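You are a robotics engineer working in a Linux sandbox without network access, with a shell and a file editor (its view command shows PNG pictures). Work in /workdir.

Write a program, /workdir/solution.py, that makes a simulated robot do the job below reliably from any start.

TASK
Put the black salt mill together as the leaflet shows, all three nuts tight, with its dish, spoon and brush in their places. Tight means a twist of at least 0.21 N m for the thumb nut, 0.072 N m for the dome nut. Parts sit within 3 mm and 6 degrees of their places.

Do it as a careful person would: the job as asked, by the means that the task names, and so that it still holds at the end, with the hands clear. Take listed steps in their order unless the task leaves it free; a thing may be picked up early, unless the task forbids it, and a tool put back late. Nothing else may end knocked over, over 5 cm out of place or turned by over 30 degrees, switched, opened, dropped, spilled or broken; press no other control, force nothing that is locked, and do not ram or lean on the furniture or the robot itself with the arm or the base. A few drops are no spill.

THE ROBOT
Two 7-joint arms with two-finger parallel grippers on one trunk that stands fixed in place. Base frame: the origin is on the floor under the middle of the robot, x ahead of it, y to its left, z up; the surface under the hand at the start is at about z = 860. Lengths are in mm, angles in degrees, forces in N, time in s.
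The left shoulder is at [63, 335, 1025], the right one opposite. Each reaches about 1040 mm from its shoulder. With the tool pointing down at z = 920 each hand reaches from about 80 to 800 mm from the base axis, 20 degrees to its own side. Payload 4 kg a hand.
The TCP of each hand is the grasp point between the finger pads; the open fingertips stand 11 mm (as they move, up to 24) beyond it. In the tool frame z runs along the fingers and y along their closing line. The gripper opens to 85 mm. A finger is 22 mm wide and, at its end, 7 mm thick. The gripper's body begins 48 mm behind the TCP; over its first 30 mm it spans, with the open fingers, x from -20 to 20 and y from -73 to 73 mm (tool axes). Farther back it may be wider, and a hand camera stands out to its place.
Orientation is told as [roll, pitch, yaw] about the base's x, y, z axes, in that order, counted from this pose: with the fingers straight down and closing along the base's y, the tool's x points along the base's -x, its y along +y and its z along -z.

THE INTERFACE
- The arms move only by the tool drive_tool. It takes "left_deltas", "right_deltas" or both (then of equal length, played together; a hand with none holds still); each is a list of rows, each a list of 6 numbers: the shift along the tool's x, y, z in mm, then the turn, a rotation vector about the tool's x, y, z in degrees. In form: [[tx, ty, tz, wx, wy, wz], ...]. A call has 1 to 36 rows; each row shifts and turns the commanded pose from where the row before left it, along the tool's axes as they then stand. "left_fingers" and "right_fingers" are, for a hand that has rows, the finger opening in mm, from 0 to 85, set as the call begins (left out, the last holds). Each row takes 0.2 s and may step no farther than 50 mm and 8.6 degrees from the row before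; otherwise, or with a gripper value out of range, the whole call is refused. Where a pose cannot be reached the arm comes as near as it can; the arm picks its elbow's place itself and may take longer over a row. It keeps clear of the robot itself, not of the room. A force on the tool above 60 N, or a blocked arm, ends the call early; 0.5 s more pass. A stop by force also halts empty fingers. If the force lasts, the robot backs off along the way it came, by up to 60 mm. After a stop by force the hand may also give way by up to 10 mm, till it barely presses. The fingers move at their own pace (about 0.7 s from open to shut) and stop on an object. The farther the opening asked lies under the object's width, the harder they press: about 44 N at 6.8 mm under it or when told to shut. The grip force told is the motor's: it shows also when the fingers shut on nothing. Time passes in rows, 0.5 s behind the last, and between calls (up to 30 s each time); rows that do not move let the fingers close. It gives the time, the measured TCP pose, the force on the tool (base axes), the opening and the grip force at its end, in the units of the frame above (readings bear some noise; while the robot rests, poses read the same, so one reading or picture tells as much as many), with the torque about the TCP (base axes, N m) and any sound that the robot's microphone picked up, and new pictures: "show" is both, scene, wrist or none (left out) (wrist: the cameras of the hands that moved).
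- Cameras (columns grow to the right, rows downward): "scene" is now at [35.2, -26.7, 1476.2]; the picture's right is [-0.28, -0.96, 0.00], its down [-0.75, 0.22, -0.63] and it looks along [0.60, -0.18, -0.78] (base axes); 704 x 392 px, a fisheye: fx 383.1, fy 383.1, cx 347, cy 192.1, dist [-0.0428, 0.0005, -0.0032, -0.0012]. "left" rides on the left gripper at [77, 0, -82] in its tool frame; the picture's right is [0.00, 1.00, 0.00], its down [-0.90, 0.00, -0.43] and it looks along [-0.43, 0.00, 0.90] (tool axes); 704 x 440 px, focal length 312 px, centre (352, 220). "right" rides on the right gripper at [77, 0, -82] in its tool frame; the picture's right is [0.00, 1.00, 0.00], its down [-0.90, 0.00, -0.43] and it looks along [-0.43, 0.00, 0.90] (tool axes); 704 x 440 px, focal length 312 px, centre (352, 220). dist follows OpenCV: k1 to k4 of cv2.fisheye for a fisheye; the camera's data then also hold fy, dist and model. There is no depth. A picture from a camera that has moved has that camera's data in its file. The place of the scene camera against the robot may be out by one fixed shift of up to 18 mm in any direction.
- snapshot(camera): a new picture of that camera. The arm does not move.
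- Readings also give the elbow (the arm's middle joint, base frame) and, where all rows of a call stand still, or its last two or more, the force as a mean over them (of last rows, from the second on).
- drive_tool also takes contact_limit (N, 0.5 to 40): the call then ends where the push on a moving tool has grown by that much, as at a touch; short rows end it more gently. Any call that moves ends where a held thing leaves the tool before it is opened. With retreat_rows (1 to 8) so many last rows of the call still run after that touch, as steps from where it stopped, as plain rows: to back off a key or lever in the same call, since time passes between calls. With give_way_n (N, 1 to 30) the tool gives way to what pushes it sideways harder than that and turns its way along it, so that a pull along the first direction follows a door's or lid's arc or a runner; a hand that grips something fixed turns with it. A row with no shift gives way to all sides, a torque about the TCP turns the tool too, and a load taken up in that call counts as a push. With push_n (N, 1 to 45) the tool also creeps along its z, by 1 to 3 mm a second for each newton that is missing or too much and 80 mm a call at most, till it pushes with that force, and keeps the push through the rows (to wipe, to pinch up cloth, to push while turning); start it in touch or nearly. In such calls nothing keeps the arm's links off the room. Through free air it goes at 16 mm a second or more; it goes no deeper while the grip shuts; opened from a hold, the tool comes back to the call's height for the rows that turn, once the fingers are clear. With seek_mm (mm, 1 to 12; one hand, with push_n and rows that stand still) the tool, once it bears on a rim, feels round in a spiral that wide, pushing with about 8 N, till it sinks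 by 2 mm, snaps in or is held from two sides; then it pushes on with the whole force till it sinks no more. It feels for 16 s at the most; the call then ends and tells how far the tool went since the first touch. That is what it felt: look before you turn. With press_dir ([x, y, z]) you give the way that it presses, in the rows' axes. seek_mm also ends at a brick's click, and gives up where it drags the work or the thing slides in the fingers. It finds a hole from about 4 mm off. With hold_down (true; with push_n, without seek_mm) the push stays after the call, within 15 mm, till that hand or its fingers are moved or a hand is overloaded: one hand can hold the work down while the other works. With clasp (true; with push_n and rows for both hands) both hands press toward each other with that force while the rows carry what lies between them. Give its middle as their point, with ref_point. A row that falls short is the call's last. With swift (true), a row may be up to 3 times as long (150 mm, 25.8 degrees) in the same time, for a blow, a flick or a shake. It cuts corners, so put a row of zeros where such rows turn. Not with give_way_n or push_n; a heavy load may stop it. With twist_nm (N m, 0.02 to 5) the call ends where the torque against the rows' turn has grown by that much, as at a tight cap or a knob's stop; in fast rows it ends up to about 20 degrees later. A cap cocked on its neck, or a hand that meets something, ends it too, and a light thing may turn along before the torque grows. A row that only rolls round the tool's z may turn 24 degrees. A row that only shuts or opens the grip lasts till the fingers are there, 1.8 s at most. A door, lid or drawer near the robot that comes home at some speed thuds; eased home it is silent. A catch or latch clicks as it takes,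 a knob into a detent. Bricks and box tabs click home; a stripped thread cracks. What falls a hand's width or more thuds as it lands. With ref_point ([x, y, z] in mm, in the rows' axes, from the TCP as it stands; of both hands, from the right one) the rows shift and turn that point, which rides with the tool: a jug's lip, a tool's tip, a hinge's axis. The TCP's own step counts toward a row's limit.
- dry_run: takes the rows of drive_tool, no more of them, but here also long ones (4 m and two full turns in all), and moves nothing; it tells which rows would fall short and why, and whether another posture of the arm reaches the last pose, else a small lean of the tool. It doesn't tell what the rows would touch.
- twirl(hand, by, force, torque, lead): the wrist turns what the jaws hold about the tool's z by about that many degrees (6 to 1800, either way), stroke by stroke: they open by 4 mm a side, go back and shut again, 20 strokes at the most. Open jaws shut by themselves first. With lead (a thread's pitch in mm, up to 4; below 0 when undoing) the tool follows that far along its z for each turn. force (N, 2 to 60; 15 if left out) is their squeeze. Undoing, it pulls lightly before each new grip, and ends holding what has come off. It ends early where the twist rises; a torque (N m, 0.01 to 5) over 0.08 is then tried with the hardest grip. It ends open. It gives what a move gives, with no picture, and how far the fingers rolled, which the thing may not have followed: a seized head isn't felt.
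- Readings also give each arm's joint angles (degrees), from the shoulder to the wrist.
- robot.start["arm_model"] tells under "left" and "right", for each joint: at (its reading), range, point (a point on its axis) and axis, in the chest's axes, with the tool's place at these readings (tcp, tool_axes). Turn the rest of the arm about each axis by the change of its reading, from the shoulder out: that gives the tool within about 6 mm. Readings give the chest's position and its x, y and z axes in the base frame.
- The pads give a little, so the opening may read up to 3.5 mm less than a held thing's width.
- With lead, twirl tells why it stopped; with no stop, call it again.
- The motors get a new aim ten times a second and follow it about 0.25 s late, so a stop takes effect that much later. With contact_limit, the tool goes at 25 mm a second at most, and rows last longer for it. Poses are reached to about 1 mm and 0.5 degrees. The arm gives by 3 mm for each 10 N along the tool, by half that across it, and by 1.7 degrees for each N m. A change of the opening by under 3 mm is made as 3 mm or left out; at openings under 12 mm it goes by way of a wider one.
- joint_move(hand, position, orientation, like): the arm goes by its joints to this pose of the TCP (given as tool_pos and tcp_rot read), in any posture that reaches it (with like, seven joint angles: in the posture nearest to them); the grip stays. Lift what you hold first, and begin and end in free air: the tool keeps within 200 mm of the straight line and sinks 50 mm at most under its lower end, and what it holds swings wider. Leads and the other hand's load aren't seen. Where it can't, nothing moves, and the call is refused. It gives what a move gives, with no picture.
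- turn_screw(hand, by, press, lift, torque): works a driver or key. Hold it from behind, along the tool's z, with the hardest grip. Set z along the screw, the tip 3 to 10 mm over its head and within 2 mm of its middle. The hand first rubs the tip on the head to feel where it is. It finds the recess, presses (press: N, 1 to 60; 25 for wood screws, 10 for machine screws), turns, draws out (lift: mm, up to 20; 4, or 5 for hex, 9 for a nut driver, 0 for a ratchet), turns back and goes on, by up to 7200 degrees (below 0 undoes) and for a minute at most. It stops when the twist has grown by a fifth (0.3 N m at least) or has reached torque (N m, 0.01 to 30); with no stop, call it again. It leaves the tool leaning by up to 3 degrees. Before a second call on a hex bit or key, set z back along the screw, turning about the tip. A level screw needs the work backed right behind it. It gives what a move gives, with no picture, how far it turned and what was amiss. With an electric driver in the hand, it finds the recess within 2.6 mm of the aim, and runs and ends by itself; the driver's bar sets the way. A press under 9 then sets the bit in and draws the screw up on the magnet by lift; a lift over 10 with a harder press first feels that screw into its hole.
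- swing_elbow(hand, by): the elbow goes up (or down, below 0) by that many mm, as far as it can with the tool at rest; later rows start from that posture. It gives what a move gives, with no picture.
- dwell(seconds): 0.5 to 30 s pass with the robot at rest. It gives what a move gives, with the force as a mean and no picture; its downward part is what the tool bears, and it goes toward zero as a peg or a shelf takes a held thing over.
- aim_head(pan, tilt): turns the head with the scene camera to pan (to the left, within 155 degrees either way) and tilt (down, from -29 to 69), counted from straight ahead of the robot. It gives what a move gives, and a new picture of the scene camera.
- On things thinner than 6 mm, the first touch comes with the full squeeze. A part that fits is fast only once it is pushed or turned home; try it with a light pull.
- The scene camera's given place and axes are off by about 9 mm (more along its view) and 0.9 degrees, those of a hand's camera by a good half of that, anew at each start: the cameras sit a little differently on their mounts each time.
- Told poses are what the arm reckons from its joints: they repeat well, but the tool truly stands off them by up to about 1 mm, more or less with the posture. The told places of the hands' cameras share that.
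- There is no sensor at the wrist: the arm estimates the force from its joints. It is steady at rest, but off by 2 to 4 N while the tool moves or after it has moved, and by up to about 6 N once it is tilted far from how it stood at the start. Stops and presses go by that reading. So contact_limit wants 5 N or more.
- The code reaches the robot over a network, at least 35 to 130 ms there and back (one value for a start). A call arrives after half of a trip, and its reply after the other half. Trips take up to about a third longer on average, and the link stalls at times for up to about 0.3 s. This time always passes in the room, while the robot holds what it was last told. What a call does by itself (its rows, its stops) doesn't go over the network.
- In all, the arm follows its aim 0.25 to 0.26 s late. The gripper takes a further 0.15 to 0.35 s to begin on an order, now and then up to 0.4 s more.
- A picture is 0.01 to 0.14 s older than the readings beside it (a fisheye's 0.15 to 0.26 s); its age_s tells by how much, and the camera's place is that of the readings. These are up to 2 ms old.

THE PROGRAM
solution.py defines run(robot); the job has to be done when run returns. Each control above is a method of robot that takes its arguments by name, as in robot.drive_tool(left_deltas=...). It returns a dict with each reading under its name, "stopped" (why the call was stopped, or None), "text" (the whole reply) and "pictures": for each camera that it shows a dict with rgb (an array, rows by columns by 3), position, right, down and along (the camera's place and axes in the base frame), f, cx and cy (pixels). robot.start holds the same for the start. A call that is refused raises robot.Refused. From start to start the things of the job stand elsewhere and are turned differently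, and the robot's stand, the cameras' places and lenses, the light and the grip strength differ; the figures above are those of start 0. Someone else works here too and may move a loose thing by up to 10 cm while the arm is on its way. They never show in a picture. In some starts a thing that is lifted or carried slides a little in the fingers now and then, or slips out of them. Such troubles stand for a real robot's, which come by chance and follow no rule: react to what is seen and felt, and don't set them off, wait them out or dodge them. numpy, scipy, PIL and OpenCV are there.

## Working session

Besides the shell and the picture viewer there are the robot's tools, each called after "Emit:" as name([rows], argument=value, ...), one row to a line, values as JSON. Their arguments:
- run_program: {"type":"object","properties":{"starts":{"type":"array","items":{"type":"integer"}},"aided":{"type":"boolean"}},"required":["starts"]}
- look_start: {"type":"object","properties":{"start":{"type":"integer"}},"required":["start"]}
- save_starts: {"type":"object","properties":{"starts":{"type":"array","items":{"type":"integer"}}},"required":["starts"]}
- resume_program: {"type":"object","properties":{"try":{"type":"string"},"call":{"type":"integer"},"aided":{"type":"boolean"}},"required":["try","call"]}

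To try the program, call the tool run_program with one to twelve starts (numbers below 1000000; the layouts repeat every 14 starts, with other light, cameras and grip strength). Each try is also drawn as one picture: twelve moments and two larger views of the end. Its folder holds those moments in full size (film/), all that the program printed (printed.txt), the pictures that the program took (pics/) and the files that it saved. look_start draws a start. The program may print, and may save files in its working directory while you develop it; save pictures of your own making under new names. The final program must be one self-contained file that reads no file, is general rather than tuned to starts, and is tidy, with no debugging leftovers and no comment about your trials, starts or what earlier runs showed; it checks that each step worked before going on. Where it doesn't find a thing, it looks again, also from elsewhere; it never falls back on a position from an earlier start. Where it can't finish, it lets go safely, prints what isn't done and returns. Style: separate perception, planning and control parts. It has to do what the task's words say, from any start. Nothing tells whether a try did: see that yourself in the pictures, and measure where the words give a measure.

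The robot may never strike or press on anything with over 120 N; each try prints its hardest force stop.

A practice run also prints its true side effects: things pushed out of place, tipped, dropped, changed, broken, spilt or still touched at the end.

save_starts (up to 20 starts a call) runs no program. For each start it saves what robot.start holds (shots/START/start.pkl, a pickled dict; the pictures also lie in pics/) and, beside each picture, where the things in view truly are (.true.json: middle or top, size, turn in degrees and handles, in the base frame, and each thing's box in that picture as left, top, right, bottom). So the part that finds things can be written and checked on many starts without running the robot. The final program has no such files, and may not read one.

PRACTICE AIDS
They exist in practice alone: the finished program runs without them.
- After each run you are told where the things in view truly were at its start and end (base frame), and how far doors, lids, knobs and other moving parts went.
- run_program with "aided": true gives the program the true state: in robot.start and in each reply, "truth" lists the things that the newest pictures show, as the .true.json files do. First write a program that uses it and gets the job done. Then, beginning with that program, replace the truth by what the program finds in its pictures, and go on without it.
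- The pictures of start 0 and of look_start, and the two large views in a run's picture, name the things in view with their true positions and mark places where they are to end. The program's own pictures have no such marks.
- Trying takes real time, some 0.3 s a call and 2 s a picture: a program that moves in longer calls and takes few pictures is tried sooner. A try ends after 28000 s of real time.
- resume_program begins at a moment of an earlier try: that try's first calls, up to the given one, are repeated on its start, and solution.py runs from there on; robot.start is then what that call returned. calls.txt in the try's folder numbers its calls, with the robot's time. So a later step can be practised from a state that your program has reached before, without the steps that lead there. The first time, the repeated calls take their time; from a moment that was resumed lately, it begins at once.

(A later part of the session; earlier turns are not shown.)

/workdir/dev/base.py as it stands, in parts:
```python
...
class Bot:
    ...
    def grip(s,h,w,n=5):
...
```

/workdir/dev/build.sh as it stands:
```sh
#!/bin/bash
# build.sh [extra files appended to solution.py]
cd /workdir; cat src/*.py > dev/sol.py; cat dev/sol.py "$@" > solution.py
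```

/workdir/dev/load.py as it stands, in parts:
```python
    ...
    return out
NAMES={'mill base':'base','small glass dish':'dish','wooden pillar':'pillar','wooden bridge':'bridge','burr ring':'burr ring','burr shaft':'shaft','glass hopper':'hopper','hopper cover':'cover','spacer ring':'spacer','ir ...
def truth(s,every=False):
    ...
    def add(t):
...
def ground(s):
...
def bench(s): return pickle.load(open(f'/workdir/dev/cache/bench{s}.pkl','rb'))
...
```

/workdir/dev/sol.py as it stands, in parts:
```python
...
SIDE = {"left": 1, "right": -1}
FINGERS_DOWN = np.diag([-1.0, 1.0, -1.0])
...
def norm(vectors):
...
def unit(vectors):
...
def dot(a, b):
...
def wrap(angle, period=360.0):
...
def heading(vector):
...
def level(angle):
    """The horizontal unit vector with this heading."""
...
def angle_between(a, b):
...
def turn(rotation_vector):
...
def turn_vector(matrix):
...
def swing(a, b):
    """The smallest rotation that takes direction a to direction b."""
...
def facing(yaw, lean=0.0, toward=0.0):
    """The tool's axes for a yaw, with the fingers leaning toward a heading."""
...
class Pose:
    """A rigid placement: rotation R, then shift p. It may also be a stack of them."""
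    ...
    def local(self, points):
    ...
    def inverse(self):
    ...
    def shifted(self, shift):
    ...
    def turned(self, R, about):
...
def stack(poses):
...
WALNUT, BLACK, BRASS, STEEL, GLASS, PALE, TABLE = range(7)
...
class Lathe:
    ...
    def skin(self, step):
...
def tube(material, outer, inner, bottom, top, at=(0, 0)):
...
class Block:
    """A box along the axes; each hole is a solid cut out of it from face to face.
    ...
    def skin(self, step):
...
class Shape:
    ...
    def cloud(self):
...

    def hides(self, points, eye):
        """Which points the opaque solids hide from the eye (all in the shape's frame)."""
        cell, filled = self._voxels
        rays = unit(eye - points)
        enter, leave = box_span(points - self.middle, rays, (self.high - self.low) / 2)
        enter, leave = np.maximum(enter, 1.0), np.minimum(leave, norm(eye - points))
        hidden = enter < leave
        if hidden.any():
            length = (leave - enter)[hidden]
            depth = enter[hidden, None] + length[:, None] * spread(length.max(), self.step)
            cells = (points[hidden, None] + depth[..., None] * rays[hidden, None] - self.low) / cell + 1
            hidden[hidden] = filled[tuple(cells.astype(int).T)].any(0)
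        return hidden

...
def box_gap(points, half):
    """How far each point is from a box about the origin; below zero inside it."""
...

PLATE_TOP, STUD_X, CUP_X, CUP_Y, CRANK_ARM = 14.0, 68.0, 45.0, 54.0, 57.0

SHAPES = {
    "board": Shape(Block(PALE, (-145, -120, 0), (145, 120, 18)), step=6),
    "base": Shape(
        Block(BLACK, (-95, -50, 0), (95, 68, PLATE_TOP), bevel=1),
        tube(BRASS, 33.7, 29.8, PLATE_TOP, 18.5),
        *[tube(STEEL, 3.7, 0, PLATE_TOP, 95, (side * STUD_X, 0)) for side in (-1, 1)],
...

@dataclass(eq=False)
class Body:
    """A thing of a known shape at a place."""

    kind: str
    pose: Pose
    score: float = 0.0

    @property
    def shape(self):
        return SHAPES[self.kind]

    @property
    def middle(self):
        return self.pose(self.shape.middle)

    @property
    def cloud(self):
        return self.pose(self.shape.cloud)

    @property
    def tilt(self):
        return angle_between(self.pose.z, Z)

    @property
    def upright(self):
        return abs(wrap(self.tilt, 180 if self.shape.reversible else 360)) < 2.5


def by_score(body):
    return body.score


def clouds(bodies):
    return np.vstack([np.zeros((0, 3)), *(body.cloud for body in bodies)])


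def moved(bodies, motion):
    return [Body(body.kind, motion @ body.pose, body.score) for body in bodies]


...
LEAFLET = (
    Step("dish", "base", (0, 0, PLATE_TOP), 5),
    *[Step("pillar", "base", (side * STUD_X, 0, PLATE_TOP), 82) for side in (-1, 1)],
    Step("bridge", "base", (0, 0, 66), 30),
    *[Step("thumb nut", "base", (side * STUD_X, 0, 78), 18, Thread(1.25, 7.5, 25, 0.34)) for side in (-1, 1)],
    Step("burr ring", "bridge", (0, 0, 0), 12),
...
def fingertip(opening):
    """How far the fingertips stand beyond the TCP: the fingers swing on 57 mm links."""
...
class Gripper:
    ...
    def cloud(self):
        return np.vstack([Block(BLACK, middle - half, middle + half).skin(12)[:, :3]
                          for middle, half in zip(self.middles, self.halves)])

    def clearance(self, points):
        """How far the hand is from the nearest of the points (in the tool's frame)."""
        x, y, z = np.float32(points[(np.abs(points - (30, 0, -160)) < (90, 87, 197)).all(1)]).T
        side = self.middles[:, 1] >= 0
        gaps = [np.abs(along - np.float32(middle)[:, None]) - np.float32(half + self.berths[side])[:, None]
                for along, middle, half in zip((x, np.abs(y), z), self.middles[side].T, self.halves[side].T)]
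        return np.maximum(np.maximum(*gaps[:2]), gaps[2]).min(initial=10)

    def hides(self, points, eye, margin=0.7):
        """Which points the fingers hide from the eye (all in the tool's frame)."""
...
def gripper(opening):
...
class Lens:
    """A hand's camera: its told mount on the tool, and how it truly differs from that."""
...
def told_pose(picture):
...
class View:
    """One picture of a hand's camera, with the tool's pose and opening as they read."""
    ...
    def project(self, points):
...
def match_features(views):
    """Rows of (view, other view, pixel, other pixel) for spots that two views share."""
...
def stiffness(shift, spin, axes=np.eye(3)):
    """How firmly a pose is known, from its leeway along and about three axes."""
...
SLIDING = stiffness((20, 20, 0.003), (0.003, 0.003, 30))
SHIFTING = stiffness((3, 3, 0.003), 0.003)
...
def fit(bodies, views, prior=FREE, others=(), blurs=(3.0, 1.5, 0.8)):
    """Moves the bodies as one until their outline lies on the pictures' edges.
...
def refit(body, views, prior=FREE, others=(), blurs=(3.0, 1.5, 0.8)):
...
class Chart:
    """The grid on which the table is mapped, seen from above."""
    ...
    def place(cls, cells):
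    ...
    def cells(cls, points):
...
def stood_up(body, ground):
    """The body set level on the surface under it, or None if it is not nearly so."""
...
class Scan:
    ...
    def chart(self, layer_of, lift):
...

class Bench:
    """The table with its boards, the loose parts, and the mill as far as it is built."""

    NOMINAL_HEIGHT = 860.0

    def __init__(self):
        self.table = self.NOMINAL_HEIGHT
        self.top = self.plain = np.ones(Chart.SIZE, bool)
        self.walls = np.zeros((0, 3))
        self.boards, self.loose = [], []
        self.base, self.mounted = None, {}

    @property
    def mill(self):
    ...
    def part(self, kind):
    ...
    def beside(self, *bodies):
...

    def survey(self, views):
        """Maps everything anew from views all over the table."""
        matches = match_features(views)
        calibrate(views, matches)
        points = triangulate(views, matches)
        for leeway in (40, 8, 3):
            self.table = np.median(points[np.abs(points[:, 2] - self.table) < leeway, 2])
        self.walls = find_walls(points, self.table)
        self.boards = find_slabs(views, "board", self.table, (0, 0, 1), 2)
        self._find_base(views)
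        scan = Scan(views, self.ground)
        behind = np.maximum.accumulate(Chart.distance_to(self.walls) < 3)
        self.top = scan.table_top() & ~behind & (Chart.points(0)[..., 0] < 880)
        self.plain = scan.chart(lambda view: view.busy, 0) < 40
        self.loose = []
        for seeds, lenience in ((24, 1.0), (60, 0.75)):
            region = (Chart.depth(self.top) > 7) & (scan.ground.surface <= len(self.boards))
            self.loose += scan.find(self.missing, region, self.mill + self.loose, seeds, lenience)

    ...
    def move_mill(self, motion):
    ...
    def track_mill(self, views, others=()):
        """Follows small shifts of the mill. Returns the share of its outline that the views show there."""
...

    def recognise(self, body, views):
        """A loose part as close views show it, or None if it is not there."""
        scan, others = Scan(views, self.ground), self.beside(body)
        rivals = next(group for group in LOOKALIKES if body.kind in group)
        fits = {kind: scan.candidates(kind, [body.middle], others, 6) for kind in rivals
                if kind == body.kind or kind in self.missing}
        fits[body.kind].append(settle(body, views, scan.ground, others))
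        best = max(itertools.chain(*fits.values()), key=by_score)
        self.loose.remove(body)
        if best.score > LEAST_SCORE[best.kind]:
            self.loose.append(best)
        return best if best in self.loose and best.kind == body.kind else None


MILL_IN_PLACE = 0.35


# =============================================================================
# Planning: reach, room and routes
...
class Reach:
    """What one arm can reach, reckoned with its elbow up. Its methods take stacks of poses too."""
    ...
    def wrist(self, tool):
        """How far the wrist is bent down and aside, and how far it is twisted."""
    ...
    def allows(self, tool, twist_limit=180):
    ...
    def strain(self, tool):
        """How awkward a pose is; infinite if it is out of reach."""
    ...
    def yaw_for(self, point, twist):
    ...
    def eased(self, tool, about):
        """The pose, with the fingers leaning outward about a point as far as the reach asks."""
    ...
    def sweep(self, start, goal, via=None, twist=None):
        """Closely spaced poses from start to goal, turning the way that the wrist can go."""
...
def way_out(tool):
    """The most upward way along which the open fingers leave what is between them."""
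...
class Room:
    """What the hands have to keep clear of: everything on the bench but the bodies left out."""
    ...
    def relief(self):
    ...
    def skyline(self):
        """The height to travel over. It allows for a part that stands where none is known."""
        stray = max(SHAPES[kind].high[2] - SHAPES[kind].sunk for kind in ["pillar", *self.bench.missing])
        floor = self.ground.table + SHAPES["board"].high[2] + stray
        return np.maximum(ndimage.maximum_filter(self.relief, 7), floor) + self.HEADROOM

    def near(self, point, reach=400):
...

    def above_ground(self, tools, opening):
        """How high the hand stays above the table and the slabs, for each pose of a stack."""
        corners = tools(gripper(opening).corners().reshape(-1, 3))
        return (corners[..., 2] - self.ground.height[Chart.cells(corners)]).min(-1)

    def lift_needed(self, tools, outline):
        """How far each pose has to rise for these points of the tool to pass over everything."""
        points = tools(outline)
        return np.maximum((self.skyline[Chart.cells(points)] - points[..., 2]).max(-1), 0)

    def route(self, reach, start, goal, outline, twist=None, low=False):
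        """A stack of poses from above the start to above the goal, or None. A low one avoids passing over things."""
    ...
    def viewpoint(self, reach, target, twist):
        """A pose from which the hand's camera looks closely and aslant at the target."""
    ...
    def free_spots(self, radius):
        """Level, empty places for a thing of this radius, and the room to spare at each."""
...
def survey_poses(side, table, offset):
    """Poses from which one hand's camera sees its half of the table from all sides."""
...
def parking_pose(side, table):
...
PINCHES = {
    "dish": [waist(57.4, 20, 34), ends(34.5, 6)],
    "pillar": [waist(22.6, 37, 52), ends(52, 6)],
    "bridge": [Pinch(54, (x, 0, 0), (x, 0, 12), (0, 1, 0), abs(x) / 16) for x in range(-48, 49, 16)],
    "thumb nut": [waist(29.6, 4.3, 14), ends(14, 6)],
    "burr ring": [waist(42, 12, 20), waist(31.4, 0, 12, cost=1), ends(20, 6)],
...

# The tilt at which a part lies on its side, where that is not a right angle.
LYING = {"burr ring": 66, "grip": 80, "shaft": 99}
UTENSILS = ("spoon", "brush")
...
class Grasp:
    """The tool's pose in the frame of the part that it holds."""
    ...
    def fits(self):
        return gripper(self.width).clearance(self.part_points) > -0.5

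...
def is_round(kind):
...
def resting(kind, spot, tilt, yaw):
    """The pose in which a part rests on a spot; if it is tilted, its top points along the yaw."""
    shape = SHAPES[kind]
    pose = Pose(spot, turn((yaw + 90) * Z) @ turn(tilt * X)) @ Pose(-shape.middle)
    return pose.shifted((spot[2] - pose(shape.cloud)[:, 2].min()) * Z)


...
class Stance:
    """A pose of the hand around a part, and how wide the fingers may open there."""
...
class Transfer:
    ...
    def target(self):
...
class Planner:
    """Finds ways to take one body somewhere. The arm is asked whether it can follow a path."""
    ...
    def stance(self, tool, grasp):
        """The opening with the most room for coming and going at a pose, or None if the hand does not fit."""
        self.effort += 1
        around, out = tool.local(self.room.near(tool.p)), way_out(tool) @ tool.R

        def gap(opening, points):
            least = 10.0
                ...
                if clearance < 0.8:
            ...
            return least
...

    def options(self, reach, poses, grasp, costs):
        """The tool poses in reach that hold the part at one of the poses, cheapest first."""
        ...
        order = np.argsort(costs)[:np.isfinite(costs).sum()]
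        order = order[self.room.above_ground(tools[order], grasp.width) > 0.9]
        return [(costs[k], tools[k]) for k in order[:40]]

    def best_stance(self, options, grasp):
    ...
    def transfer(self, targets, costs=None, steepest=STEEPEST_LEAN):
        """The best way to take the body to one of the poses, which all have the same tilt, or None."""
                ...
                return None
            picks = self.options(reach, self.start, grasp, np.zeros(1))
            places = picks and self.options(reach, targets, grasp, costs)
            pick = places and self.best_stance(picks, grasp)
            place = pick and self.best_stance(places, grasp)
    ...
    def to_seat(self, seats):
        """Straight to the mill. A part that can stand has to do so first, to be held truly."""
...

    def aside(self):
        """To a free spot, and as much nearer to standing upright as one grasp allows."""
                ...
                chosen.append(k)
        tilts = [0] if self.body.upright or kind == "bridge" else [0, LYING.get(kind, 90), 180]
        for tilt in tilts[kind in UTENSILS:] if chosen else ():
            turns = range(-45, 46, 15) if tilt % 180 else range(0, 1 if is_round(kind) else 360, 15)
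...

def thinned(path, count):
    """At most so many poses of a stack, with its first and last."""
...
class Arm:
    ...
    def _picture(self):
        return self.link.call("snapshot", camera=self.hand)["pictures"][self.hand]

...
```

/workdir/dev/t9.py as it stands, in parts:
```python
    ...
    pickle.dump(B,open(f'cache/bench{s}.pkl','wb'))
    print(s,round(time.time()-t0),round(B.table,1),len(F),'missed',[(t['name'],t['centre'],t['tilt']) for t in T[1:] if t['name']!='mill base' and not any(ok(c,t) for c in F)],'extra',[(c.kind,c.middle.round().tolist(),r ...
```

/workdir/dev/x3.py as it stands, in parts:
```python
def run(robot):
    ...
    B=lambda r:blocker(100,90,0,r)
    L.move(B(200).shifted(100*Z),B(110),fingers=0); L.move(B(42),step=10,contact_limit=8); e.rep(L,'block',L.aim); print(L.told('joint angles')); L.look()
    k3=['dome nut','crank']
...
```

```bash
cd /workdir && cat > dev/ed.py <<'EOF'
import glob
def path(k): return glob.glob(f'/workdir/src/{k}*')[0]
def sub(k,a,b,n=1):
    f=path(k); s=open(f).read(); assert s.count(a)==n,(f,s.count(a),a); open(f,'w').write(s.replace(a,b))
def cut(k,a,z,b):
    """replace from marker a up to (not including) marker z"""
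    f=path(k); s=open(f).read(); assert s.count(a)==1,(f,s.count(a),a); i=s.index(a); j=s.index(z,i+len(a)) if z else len(s); open(f,'w').write(s[:i]+b+s[j:])
EOF
cd dev && python - <<'EOF'
from ed import *
cut('25','    def clearance(self, points):','    def hides(','''    def touches(self, points, margin):
        """Whether one of the points (in the tool's frame) is within a margin of the hand."""
        return (np.abs(points[:, None] - self.middles) < self.halves + self.berths[:, None] + margin).all(-1).any()

    def clearance(self, points, way):
        """How near the hand comes to the points as it leaves along a way between the pads (all in the tool's frame).

        The second figure takes what lies right under the hand less seriously.
        """
        side = self.middles[:, 1] >= 0
        axes = np.c_[np.cross(Y, way), Y, -np.copysign(X, way), -np.copysign(Z, way)]
        middles = np.float32(self.middles[side] @ axes)
        halves = np.float32(self.halves[side] @ np.abs(axes) + self.berths[side, None])
        points = np.float32(points[np.abs(points[:, 1]) < 85] @ axes)
        points[:, 1] = np.abs(points[:, 1])
        gaps = np.ascontiguousarray(points.T)[:, None] - middles.T[..., None]
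        gaps[:2] = np.abs(gaps[:2])
        gaps -= halves.T[..., None]
        gaps = gaps[:, gaps.max(0) < 5].T
        return gaps.max(1).min(initial=5), (gaps - 3 * way @ axes).max(1).min(initial=5)

''')
sub('25','Block(BLACK, middle - half, middle + half).skin(12)[:, :3]\n','Block(BLACK, middle - half + 2, middle + half - 2).skin(min(0.6 * max(half), 22))[:, :3]\n')
sub('44','return gripper(self.width).clearance(self.part_points) > -0.5','return not gripper(self.width).touches(self.part_points, -0.5)')
cut('44','        around, out = tool.local','    def options(','''        around, way = tool.local(self.room.near(tool.p)), way_out(tool) @ tool.R

        def crampedness(opening, points):
            least, aside = gripper(opening).clearance(points, way)
            return 8 / min(aside, 4) - 2 if least > 0.8 else np.inf

        shut, best = crampedness(grasp.width, around), Stance(tool, 0, np.inf)
        for opening in np.minimum(grasp.width + np.r_[16, 9, 5], 85):
            if best.cost > shut:
                cost = max(shut, crampedness(opening, np.vstack([around, grasp.part_points])))
                best = Stance(tool, opening, cost) if cost < best.cost else best
        return best if best.opening else None

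''')
cut('40','    def above_ground(','    def lift_needed','''    def seems_free(self, tools, opening):
        """A quick test whether the hand stays above everything, for each pose of a stack."""
        corners = tools(gripper(opening).corners().reshape(-1, 3))
        free = (corners[..., 2] > self.ground.height[Chart.cells(corners)] + 0.9).all(-1)
        points = tools[free](gripper(opening).cloud[::3])
        free[free] = (points[..., 2] > self.relief[Chart.cells(points)]).all(-1)
        return free

''')
sub('44','''        order = order[self.room.above_ground(tools[order], grasp.width) > 0.9]
        return [(costs[k], tools[k]) for k in order[:40]]''','''        return [(costs[k], tools[k]) for k in order[self.room.seems_free(tools[order], grasp.width)][:30]]''')
sub('44','''        tilts = [0] if self.body.upright or kind == "bridge" else [0, LYING.get(kind, 90), 180]
        for tilt in tilts[kind in UTENSILS:] if chosen else ():''','''        for tilt in self.tilts_to_try() if chosen else ():''')
sub('44','''    def aside(self):''','''    def tilts_to_try(self):
        kind = self.body.kind
        standing = [] if kind in UTENSILS else [0]
        if self.body.upright and standing or kind == "bridge":
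            return standing
        return standing + LYING.get(kind, [90]) + ([180] if self.body.tilt > 110 else [])

    def aside(self):''')
sub('44','''# The tilt at which a part lies on its side, where that is not a right angle.
LYING = {"burr ring": 66, "grip": 80, "shaft": 99}''','''# The tilts at which a part may be laid on its side, where that is not just a right angle.
LYING = {"burr ring": [66, 80, 90], "grip": [80, 90], "shaft": [99], "crank": [90, -90]}''')
sub('44','turn((yaw + 90) * Z) @ turn(tilt * X)','turn((yaw + np.copysign(90, tilt)) * Z) @ turn(tilt * X)')
sub('39','''        self.plain = scan.chart(lambda view: view.busy, 0) < 40
''','''        self.plain = (scan.chart(lambda view: view.busy, 0) < 40) & (np.abs(Chart.points(0)[..., 1]) < 600)
''')
sub('40','maximum_filter(self.relief, 7)','maximum_filter(self.relief, 9)')
EOF
./build.sh; python -c "
from load import *
print(len(gripper(30).cloud))"; export OMP_NUM_THREADS=1 OPENBLAS_NUM_THREADS=1; (timeout 560 python t13.py 0 1 3 4 5 6 7 > /tmp/a 2>&1 & timeout 560 python t13.py 8 9 10 11 12 13 > /tmp/b 2>&1; wait); cat /tmp/a /tmp/b
```

```text
582
0 thumb nut 45 A 1s l w29.6 g4.2 | [548, 318, 890] l20 w[52, -20, -82] o16 c2.5 | [530, 158, 906] l-25 w[88, 14, -47] o16 c1.7 ->tilt0
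0 burr ring 64 A 5s r w42 g3.0 | [788, -408, 895] l11 w[72, 2, 7] o16 c1.8 | [598, -363, 913] l9 w[75, 6, 134] o16 c2.7 ->tilt66
0 burr ring 66 A 1s r w42 g3.0 | [593, -357, 912] l26 w[36, -22, -48] o16 c1.7 | [580, -374, 905] l-40 w[100, 26, -68] o16 c2.8 ->tilt0
0 hopper 91 A 1s r w50.4 g1.7 | [620, -254, 894] l49 w[82, 44, 84] o16 c5.0 | [580, -360, 927] l-40 w[103, -26, 69] o16 c2.8 ->tilt0
0 brush 0 A 20s l w11.4 g4.1 | [615, 221, 911] l-45 w[102, -35, 87] o16 c4.3 | [578, -368, 905] l45 w[29, 18, 14] o16 c3.0 ->tilt90
0 brush 90 A 7s r w11.4 g1.7 | [588, -374, 908] l0 w[63, 0, -29] o16 c0.0 | [586, -377, 908] l0 w[62, 0, -44] o16 c0.0 ->tilt90
0 brush 90 A 6s r w11.4 g1.7 | [586, -377, 908] l0 w[62, 0, -44] o16 c0.0 | [586, -377, 908] l0 w[62, 0, -44] o16 c0.0 ->tilt90
0 brush 90 A 6s r w11.4 g1.7 | [586, -377, 908] l0 w[62, 0, -44] o16 c0.0 | [586, -377, 908] l0 w[62, 0, -44] o16 c0.0 ->tilt90
0 brush 90 A 7s r w11.4 g1.7 | [586, -377, 908] l0 w[62, 0, -44] o16 c0.0 | [586, -377, 908] l0 w[62, 0, -44] o16 c0.0 ->tilt90
0 total 76
1 pillar 89 A 1s l w22.6 g1.8 | [566, 428, 887] l-36 w[77, -31, 80] o16 c3.1 | [670, 441, 915] l55 w[99, -49, -71] o16 c5.3 ->tilt0
1 burr ring 64 A 1s r w42 g3.0 | [673, -416, 893] l-29 w[92, 26, -86] o16 c2.8 | [593, -537, 887] l35 w[26, 30, 49] o16 c2.7 ->tilt0
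1 brush 0 D 11s r w11.4 g2.2 | [611, 249, 917] l30 w[51, -14, -19] o16 c5.6 | [551, 12, 927] l30 w[44, -27, -51] o16 c5.7 ->tilt0
1 total 35
3 pillar 91 A 1s l w22.6 g1.7 | [528, 437, 888] l-21 w[61, -19, 81] o16 c1.8 | [554, 300, 929] l70 w[102, -53, -88] o16 c7.1 ->tilt0
3 pillar 72 A 3s r w22.6 g5.0 | [734, 79, 901] l52 w[67, 51, 40] o16 c9.1 | [560, 34, 925] l-20 w[85, 19, -88] o16 c1.9 ->tilt0
3 bridge 0 D 5s l w54 g5.0 | [742, 311, 902] l10 w[84, 10, 78] o16 c2.6 | [664, -4, 951] l10 w[87, -9, -59] o16 c2.8 ->tilt180
3 thumb nut 180 A 1s l w29.6 g9.9 | [574, 425, 884] l55 w[106, -38, -99] o16 c5.5 | [563, 293, 907] l-35 w[102, 18, -50] o16 c2.5 ->tilt90
3 thumb nut 90 A 1s l w29.6 g4.5 | [540, 319, 905] l40 w[19, -37, -58] o16 c4.3 | [556, 294, 903] l-50 w[94, -37, 79] o16 c4.4 ->tilt0
3 burr ring 0 D 2s r w42 g7.9 | [745, -180, 915] l10 w[73, -5, -28] o16 c0.7 | [661, -6, 963] l10 w[75, 3, 13] o16 c0.8 ->tilt0
3 spoon 0 A 17s NONE
3 brush 0 D 6s r w17.6 g9.0 | [650, 276, 963] l60 w[30, -48, -26] o16 c5.5 | [715, -66, 973] l60 w[62, 60, 47] o5 c9.6 ->tilt0
3 total 48
4 burr ring 0 D 3s r w42 g7.9 | [752, -170, 914] l10 w[72, -1, -6] o16 c0.7 | [521, 88, 963] l10 w[65, 0, 1] o16 c0.8 ->tilt0
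4 crank 21 A 2s r w18 g4.4 | [439, -298, 890] l18 w[20, -6, 45] o16 c4.7 | [539, -440, 886] l-5 w[61, 4, -47] o16 c0.3 ->tilt0
4 brush 0 A 17s l w11.4 g4.1 | [601, 430, 911] l-45 w[98, -35, 85] o16 c4.2 | [673, 63, 885] l45 w[22, -38, -45] o16 c4.2 ->tilt90
4 brush 90 A 5s l w11.4 g1.7 | [677, 54, 887] l5 w[75, -4, -43] o16 c0.3 | [677, 78, 887] l5 w[73, -4, -43] o16 c0.3 ->tilt90
4 brush 90 A 5s l w11.4 g1.7 | [678, 77, 886] l0 w[81, 0, -44] o16 c0.4 | [679, 125, 886] l0 w[77, 0, -44] o16 c0.0 ->tilt90
4 brush 90 D 3s l w17.6 g12.2 | [647, 185, 886] l45 w[21, -41, -52] o16 c4.5 | [586, 59, 977] l-45 w[99, -40, 104] o5 c7.2 ->tilt0
4 total 54
5 pillar 90 A 1s l w22.6 g1.7 | [484, 409, 889] l-25 w[65, -21, 68] o16 c1.7 | [548, 193, 931] l65 w[97, 51, 87] o16 c6.7 ->tilt0
5 thumb nut 44 A 1s l w29.6 g4.7 | [515, 98, 893] l-9 w[65, 7, -61] o16 c0.8 | [548, 193, 907] l35 w[24, -31, -52] o16 c2.8 ->tilt0
5 thumb nut 180 A 1s r w29.6 g9.9 | [685, 73, 885] l55 w[68, 55, 48] o5 c7.5 | [536, 171, 908] l-35 w[71, 35, -120] o16 c6.2 ->tilt90
5 thumb nut 90 A 1s l w29.6 g4.5 | [520, 202, 906] l40 w[19, -37, -58] o16 c4.3 | [545, 175, 904] l-50 w[59, 48, -98] o16 c5.8 ->tilt0
5 brush 0 D 12s r w11.4 g2.2 | [615, 255, 917] l30 w[51, -12, -17] o16 c5.6 | [523, -110, 927] l30 w[32, 26, 49] o16 c5.7 ->tilt0
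5 total 37
6 shaft 99 A 1s r w9.8 g3.8 | [644, -174, 889] l-29 w[89, -25, 83] o9 c2.8 | [561, -668, 920] l70 w[85, 65, 67] o16 c7.4 ->tilt0
6 spoon 0 D 8s l w11.6 g3.2 | [620, 305, 935] l-10 w[72, -10, 89] o16 c1.3 | [606, -62, 945] l-10 w[81, -9, 120] o16 c2.9 ->tilt0
6 brush 0 D 3s r w11.4 g1.9 | [604, 234, 914] l35 w[44, -22, -27] o16 c3.3 | [596, -163, 924] l35 w[94, 29, 99] o16 c5.0 ->tilt0
6 total 28
7 pillar 90 A 2s r w22.6 g1.7 | [681, 26, 888] l-25 w[61, 22, -132] o16 c3.7 | [493, 31, 913] l65 w[99, -54, -78] o16 c6.5 ->tilt0
7 shaft 98 A 1s r w9.8 g5.6 | [605, -596, 889] l-33 w[103, 26, -80] o16 c4.6 | [560, -707, 917] l65 w[80, -62, -64] o16 c6.8 ->tilt0
7 crank 19 A 2s r w18 g6.8 | [776, -441, 891] l21 w[71, -19, -23] o16 c3.8 | [532, -674, 887] l35 w[25, -29, -47] o16 c2.6 ->tilt0
7 grip 180 A 3s r w23.4 g12.1 | [660, -223, 885] l60 w[83, 56, 72] o9 c6.3 | [582, -287, 907] l-30 w[98, -17, 50] o16 c2.0 ->tilt90
7 grip 90 A 1s r w23.4 g3.4 | [562, -310, 907] l35 w[25, 31, 54] o16 c2.8 | [553, -455, 916] l-55 w[103, 39, -83] o16 c6.2 ->tilt0
7 brush 0 D 13s r w11.4 g2.2 | [596, 223, 916] l30 w[51, -19, -28] o16 c5.6 | [552, -17, 926] l30 w[85, -27, -91] o16 c6.4 ->tilt0
7 total 45
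8 thumb nut 180 A 1s l w29.6 g9.6 | [505, 555, 885] l50 w[102, -32, -109] o16 c5.1 | [513, 466, 905] l-40 w[102, -19, 48] o16 c3.9 ->tilt90
8 thumb nut 90 A 1s l w29.6 g4.5 | [495, 434, 905] l40 w[17, 38, 61] o16 c4.4 | [507, 462, 902] l-50 w[103, -29, 64] o16 c3.8 ->tilt0
8 thumb nut 59 A 1s r w29.6 g4.5 | [415, 305, 891] l39 w[54, -36, -49] o16 c3.4 | [545, 188, 889] l-20 w[72, -19, 124] o16 c3.2 ->tilt0
8 brush 0 D 10s l w11.4 g2.2 | [607, 413, 915] l30 w[32, -25, -46] o16 c5.6 | [560, -10, 926] l30 w[73, 30, 76] o16 c6.1 ->tilt0
8 total 36
9 thumb nut 56 A 1s l w29.6 g4.5 | [364, 261, 894] l6 w[35, 2, 18] o9 c1.4 | [508, 222, 904] l-50 w[102, 29, -64] o16 c4.3 ->tilt0
9 brush 0 D 11s l w11.4 g2.2 | [562, 284, 916] l-30 w[85, -23, 68] o16 c5.6 | [610, -14, 927] l-30 w[77, -30, 110] o16 c7.2 ->tilt0
9 total 31
10 burr ring 0 D 3s r w42 g7.9 | [796, -255, 916] l15 w[67, 0, -1] o16 c1.2 | [619, -65, 965] l15 w[57, 6, 20] o16 c1.1 ->tilt0
10 crank 87 A 4s r w72.8 g9.5 | [512, -310, 880] l-4 w[55, -2, 0] o12 c0.7 | [607, -300, 900] l0 w[63, 0, -44] o12 c0.0 ->tilt90
10 crank 90 A 1s r w72.8 g17.1 | [598, -292, 899] l-20 w[40, -16, 133] o12 c3.4 | [594, -285, 896] l70 w[37, -70, -75] o12 c7.8 ->tilt0
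10 brush 0 D 8s l w11.4 g1.7 | [639, 285, 911] l45 w[37, -44, -60] o16 c4.3 | [690, -48, 921] l45 w[82, -45, -50] o9 c10.7 ->tilt0
10 total 36
11 thumb nut 180 A 1s l w29.6 g10.5 | [413, 56, 883] l60 w[93, 42, 106] o16 c6.3 | [496, 139, 909] l-30 w[96, -11, 31] o16 c2.8 ->tilt90
11 thumb nut 90 A 1s r w29.6 g4.5 | [462, 136, 906] l-40 w[25, -34, 135] o16 c5.4 | [515, 233, 903] l50 w[28, -44, -42] o16 c4.6 ->tilt0
11 dome nut 0 A 6s NONE
11 brush 0 D 11s l w11.4 g2.2 | [615, 252, 916] l-30 w[101, -20, 63] o16 c5.6 | [621, -16, 926] l-30 w[85, -30, 107] o16 c7.4 ->tilt0
11 total 40
12 dish 37 A 1s l w57.4 g1.8 | [435, 486, 908] l-17 w[60, -15, 70] o16 c1.1 | [572, 306, 916] l20 w[30, 0, 0] o16 c1.3 ->tilt0
12 pillar 90 A 1s l w22.6 g1.7 | [562, 165, 889] l-20 w[74, 17, -69] o16 c1.3 | [575, 288, 929] l70 w[104, 54, 84] o16 c7.1 ->tilt0
12 thumb nut 44 A 1s l w29.6 g4.6 | [417, 355, 892] l4 w[40, 0, 2] o16 c0.3 | [580, 297, 905] l-40 w[100, 26, -68] o16 c2.8 ->tilt0
12 thumb nut 45 A 1s l w29.6 g4.6 | [429, 250, 892] l5 w[40, 2, 18] o16 c0.3 | [580, 297, 905] l-40 w[100, 26, -68] o16 c2.8 ->tilt0
12 burr ring 0 D 3s r w42 g7.9 | [763, -219, 915] l10 w[72, -1, -6] o16 c0.8 | [562, 92, 964] l10 w[76, -8, -44] o16 c0.8 ->tilt0
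12 hopper 25 A 1s r w50.4 g1.8 | [450, -144, 917] l5 w[50, -4, -43] o16 c0.3 | [650, -266, 929] l-20 w[94, -16, 66] o16 c1.3 ->tilt0
12 brush 0 D 10s l w11.4 g2.2 | [599, 388, 916] l30 w[25, -21, -37] o16 c5.6 | [507, 37, 926] l30 w[56, 30, 72] o16 c6.0 ->tilt0
12 total 36
13 bridge 11 A 13s NONE
13 thumb nut 180 A 1s l w29.6 g11.0 | [602, 449, 882] l65 w[92, -55, -81] o16 c6.7 | [565, 467, 893] l-25 w[90, 14, -47] o16 c1.7 ->tilt90
13 thumb nut 90 A 1s l w29.6 g4.1 | [541, 480, 892] l-20 w[37, -16, 131] o16 c3.4 | [547, 491, 880] l70 w[99, -54, -89] o16 c7.2 ->tilt0
13 burr ring 0 D 2s r w42 g7.9 | [792, -210, 915] l15 w[67, 0, -1] o16 c1.3 | [635, 10, 964] l15 w[78, -14, -55] o16 c1.1 ->tilt0
13 shaft 99 A 1s r w9.8 g9.0 | [702, -493, 891] l-32 w[72, 32, -83] o16 c5.6 | [586, -577, 921] l70 w[84, 65, 71] o16 c7.3 ->tilt0
13 hopper 90 A 3s r w50.4 g4.0 | [825, -127, 900] l-41 w[31, 25, -105] o5 c10.2 | [674, -287, 922] l60 w[104, 52, 69] o16 c5.9 ->tilt0
13 dome nut 93 A 1s r w21.4 g8.8 | [657, -436, 888] l-28 w[57, -28, 112] o16 c3.5 | [594, -527, 883] l65 w[100, 53, 79] o16 c6.5 ->tilt0
13 spoon 0 A 14s NONE
13 total 47
```

```bash
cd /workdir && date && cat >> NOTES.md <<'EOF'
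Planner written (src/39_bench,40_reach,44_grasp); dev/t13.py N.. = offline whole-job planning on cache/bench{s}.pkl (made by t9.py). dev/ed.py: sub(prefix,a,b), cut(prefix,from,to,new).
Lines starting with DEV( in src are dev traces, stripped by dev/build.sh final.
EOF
cat > src/46_nuts.py <<'EOF'
# =============================================================================
# Planning: turning the nuts
# =============================================================================

def over_nut(kind, foot, yaw):
    """The upright pose in which the fingers turn a nut that has its foot at a point."""
    pinch = PINCHES[kind][0]
    return Pose(foot + (max(pinch.start[2], 2.5) + fingertip(pinch.width)) * Z, facing(yaw))


def hand_for_nut(reaches, kind, foot):
    return max(reaches, key=lambda reach: reach.slack(over_nut(kind, foot, 0)))


def base_shift(bench, reaches):
    """A free, short way to draw the base so that every nut can be turned from above; None if there is no need."""
    nuts = [(step.kind, bench.base.pose(step.seat)) for step in LEAFLET if step.kind == "thumb nut"]
    nuts.append(("dome nut", bench.base.pose((0, 0, 159))))

    def slack(shift):
        return min(max(reach.slack(over_nut(kind, foot + shift, 0)) for reach in reaches) for kind, foot in nuts)

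    if slack(0) > 25:
        return None
    plate, half = bench.ground.boxes[-1]
    around = plate.local(Room(bench, *bench.mill).near(plate.p))
    gap_now = box_gap(around, half).min()
    best, least = None, np.inf
    for angle in range(110, 251, 10):
        for length in range(4, 130, 2):
            shift = length * level(angle)
            if box_gap(around - shift @ plate.R, half).min() < min(gap_now - 1, 10):
                break
            cost = max(25 - slack(shift), 0) + 100 * (slack(shift) < 10) + 30 * (length > 46) + 0.1 * (length + shift[0])
            cost += 0.05 * abs(length - 46)
            best, least = (shift, cost) if cost < least else (best, least)
    return best


def crank_stops(bench, reach, turning):
    """Poses, best first, in which shut fingers stand in the crank's way and clear of the hand that turns the nut."""
    crank, hand = bench.part("crank"), gripper(0)
    swept = np.vstack([(turning @ Pose(R=turn(angle * Z)))(gripper(36).corners().reshape(-1, 3))
                       for angle in range(0, 360, 4)])
    room = Room(bench)
    points, stops = np.vstack([room.near(turning.p, 450), swept]), []
    for azimuth, lean, roll in itertools.product(range(0, 360, 10), (90, 80, 70), (0, -45, 45, -90, 90)):
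        axes = turn((azimuth + 180) * Z) @ turn(-lean * Y) @ facing(180 + roll)
        tip = crank.pose((0, 0, 9)) + 42 * level(azimuth)
        tool = Pose(tip - fingertip(0) * axes[:, 2], axes)
        tool = tool.shifted((crank.pose.p[2] - 1 - tool(hand.corners()[[0, 5]])[..., 2].min()) * Z)
        cost = max(reach.strain(tool), reach.strain(tool.shifted(-50 * tool.z + 40 * Z)))
        if np.isfinite(cost):
            gap = hand.clearance(tool.local(points), -Z)[0]
            if gap > 3:
                stops.append((cost + 20 / gap + abs(roll) / 45, tool))
    return [tool for _, tool in sorted(stops, key=lambda stop: stop[0])]


EOF
cat > src/60_arm.py <<'EOF'
# =============================================================================
# Control
# =============================================================================

STILL = [0.0] * 6


class Mishap(Exception):
    """Something went other than planned."""


class Link:
    """The robot, and what it told last."""

    def __init__(self, robot):
        self.robot = robot
        self.state = dict(robot.start)

    def call(self, name, **arguments):
        try:
            reply = getattr(self.robot, name)(**arguments)
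        except self.robot.Refused as refusal:
            raise Mishap(f"{name} was refused: {refusal}") from refusal
        self.state.update(reply)
        return reply


class Arm:
    """One arm with its gripper and camera."""

    RELAXED_JOINTS = (-60, 22, -60, 85, 20, 90, 40)

    def __init__(self, link, hand):
        self.link, self.hand, self.side = link, hand, SIDE[hand]
        self.reach = Reach(link.state, hand)
        self.lens = Lens(self.reading.inverse() @ told_pose(self._picture()))
        self.aim = self.pose
        self.load = None

    def told(self, name):
        return self.link.state[f"{self.hand}_{name}"]

    @property
    def reading(self):
        axes = Rotation.from_euler("xyz", self.told("tcp_rot"), degrees=True).as_matrix()
        return Pose(self.told("tool_pos"), axes @ FINGERS_DOWN)

    @property
    def pose(self):
        return self.reading.shifted(self.lens.reading_bias)

    @property
    def aim(self):
        """The commanded pose, from which the next rows count."""
        return self._aim.shifted(self.lens.reading_bias)

    @aim.setter
    def aim(self, pose):
        self._aim = pose.shifted(-self.lens.reading_bias)

    @property
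    def opening(self):
        return self.told("opening")

    @property
    def twist(self):
        angles = self.told("joint angles")
        reckoned, read = self.reach.twist(self.aim), -self.side * (angles[4] + angles[6])
        return read + wrap(reckoned - read)

    def _picture(self):
        return self.link.call("snapshot", camera=self.hand)["pictures"][self.hand]

    def look(self):
        return View(self._picture(), self.hand, self.reading, self.opening, self.lens)

    def drive(self, rows, fingers=None, **options):
        """Plays the rows, in as many calls as it takes. Returns why it stopped early, or None."""
        if fingers is not None:
            options[f"{self.hand}_fingers"] = float(np.clip(fingers, 0, 85))
        for first in range(0, len(rows), 36):
            options[f"{self.hand}_deltas"] = rows[first:first + 36]
            stopped = self.link.call("drive_tool", **options)["stopped"]
            if self.load and (self.opening < self.load.width - 4 or "left the tool" in str(stopped)):
                self.aim, kind, self.load = self.pose, self.load.kind, None
                raise Mishap(f"the {kind} slipped out of the fingers")
            if stopped:
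                return stopped
        return None

    def rows_to(self, goals, step, spin):
        rows, here = [], self.aim
        for goal in goals:
            shift, rotation = goal.p - here.p, turn_vector(here.R.T @ goal.R)
            count = int(max(norm(shift) / step, norm(rotation) / spin)) + 1
            rows += [(np.r_[shift @ here.R @ turn(rotation * k / count), rotation] / count).tolist()
                     for k in range(count)]
            here = goal
        return rows

    def can_follow(self, goals):
        rows = self.rows_to(goals, 1000, 180)
        try:
            return "every row is in reach" in self.link.call("dry_run", **{f"{self.hand}_deltas": rows})["text"]
        except Mishap:
            return False

    def move(self, *goals, step=45.0, **options):
        """Goes through the goals in straight lines. Returns why it stopped early, or None."""
        start, goal = self.aim, goals[-1]
        stopped = self.drive(self.rows_to(goals, step, 8.4) + [STILL], **options)
        if "on the row's line" in str(stopped):
            way = unit(goal.p - start.p)
            goal = goal.shifted(dot(self.pose.p - goal.p, way) * way)
        elif stopped:
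            goal = self.pose
        off = norm(self.pose.p - goal.p) + norm(turn_vector(self.pose.R @ goal.R.T))
        self.aim = goal if off < (5 if "contact_limit" in options else 2) and "push_n" not in options else self.pose
        return stopped

    def glide(self, *goals, **options):
        """A move through free air."""
        stopped = self.move(*goals, **options)
        if stopped or norm(self.pose.p - goals[-1].p) > 8:
            raise Mishap(f"the {self.hand} hand did not get there: {stopped or 'out of reach'}")

    def feel(self, goal, limit=7.0):
        """Goes slowly until it touches something. Returns whether it did."""
        return bool(self.move(goal, step=max(2.0, norm(goal.p - self.aim.p) / 30), contact_limit=limit))

    def creep(self, goal):
        """Goes slowly, close to things but without touching them."""
        self.glide(goal, step=5, contact_limit=10)

    def set_fingers(self, opening):
        self.drive([STILL] * 2, fingers=opening)

    def press_down(self, *goals, **options):
        """Moves, or stays, while it presses lightly downward."""
        return self.move(*goals or [self.aim] * 2, push_n=6, press_dir=(-Z @ self.aim.R).tolist(), **options)

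    def twirl(self, angle, **options):
        reply = self.link.call("twirl", hand=self.hand, by=float(angle), **options)
        self.aim = self.pose
        return reply

    def relax(self, pose):
        """Goes to a pose in free air by the joints, which leaves the arm in an easy posture."""
        turns = Rotation.from_matrix(pose.R @ FINGERS_DOWN).as_euler("xyz", degrees=True)
        self.link.call("joint_move", hand=self.hand, position=pose.p.tolist(), orientation=turns.tolist(),
                       like=list(self.RELAXED_JOINTS))
        self.aim = self.pose


EOF
cat > src/70_job.py <<'EOF'
# =============================================================================
# The job
# =============================================================================

class Job:
    """Builds the mill step by step. One hand works at a time, while the other waits aside."""

    TRIES = 8

    def __init__(self, robot):
        link = Link(robot)
        self.arms = {hand: Arm(link, hand) for hand in SIDE}
        self.reaches = [arm.reach for arm in self.arms.values()]
        self.bench = Bench()
        self.tight = set()

    def run(self):
        self.insist(self.survey)
        self.insist(self.clear_around_base)
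        self.insist(self.draw_base_near)
        for step in LEAFLET:
            self.insist(self.mount, step)
            if step.thread:
                self.insist(self.tighten, step)
            if step.kind == "dome nut":
                self.insist(self.point_crank, -90, 50)
        self.insist(self.point_crank, 0, 4)

    def insist(self, action, *arguments):
        """Repeats an action until it has gone as planned."""
        for _ in range(self.TRIES):
            try:
                self.empty_hands()
                return action(*arguments)
            except Mishap as mishap:
                print(f"Trying again: {mishap}.")
                DEV(self, "MISHAP", mishap)
        raise Mishap("too many tries")

    # ---- getting about

    def use(self, hand):
        """The arm of that hand, with the other one out of its way."""
        for arm in self.arms.values():
            if arm.hand != hand:
                self.park(arm)
        return self.arms[hand]

    def nearest_hand(self, point):
        return min(self.reaches, key=lambda reach: norm(point - reach.shoulder)).hand

    def park(self, arm):
        pose = parking_pose(arm.side, Bench.NOMINAL_HEIGHT)
        if norm(arm.pose.p - pose.p) > 40:
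            self.travel(arm, pose)

    def travel(self, arm, goal, opening=None):
        """Goes up, over everything, and ends above the goal."""
        outline = np.vstack([gripper(width).cloud for width in {arm.opening, opening or arm.opening}])
        outline = arm.load.grasp.outline if arm.load else outline
        room = Room(self.bench)
        for last_try in (False, True):
            path = room.route(arm.reach, arm.aim, goal, outline, arm.twist, low=bool(arm.load))
            if path and arm.can_follow(thinned(path, 30)):
                break
            DEV(self, "NO ROUTE", arm.hand, bool(path), goal.p, arm.told("joint angles"), arm.link.state["text"][:300])
            if last_try:
                raise Mishap(f"the {arm.hand} hand finds no way there")
            self.back_out(arm)
        arm.glide(path[0], step=15)
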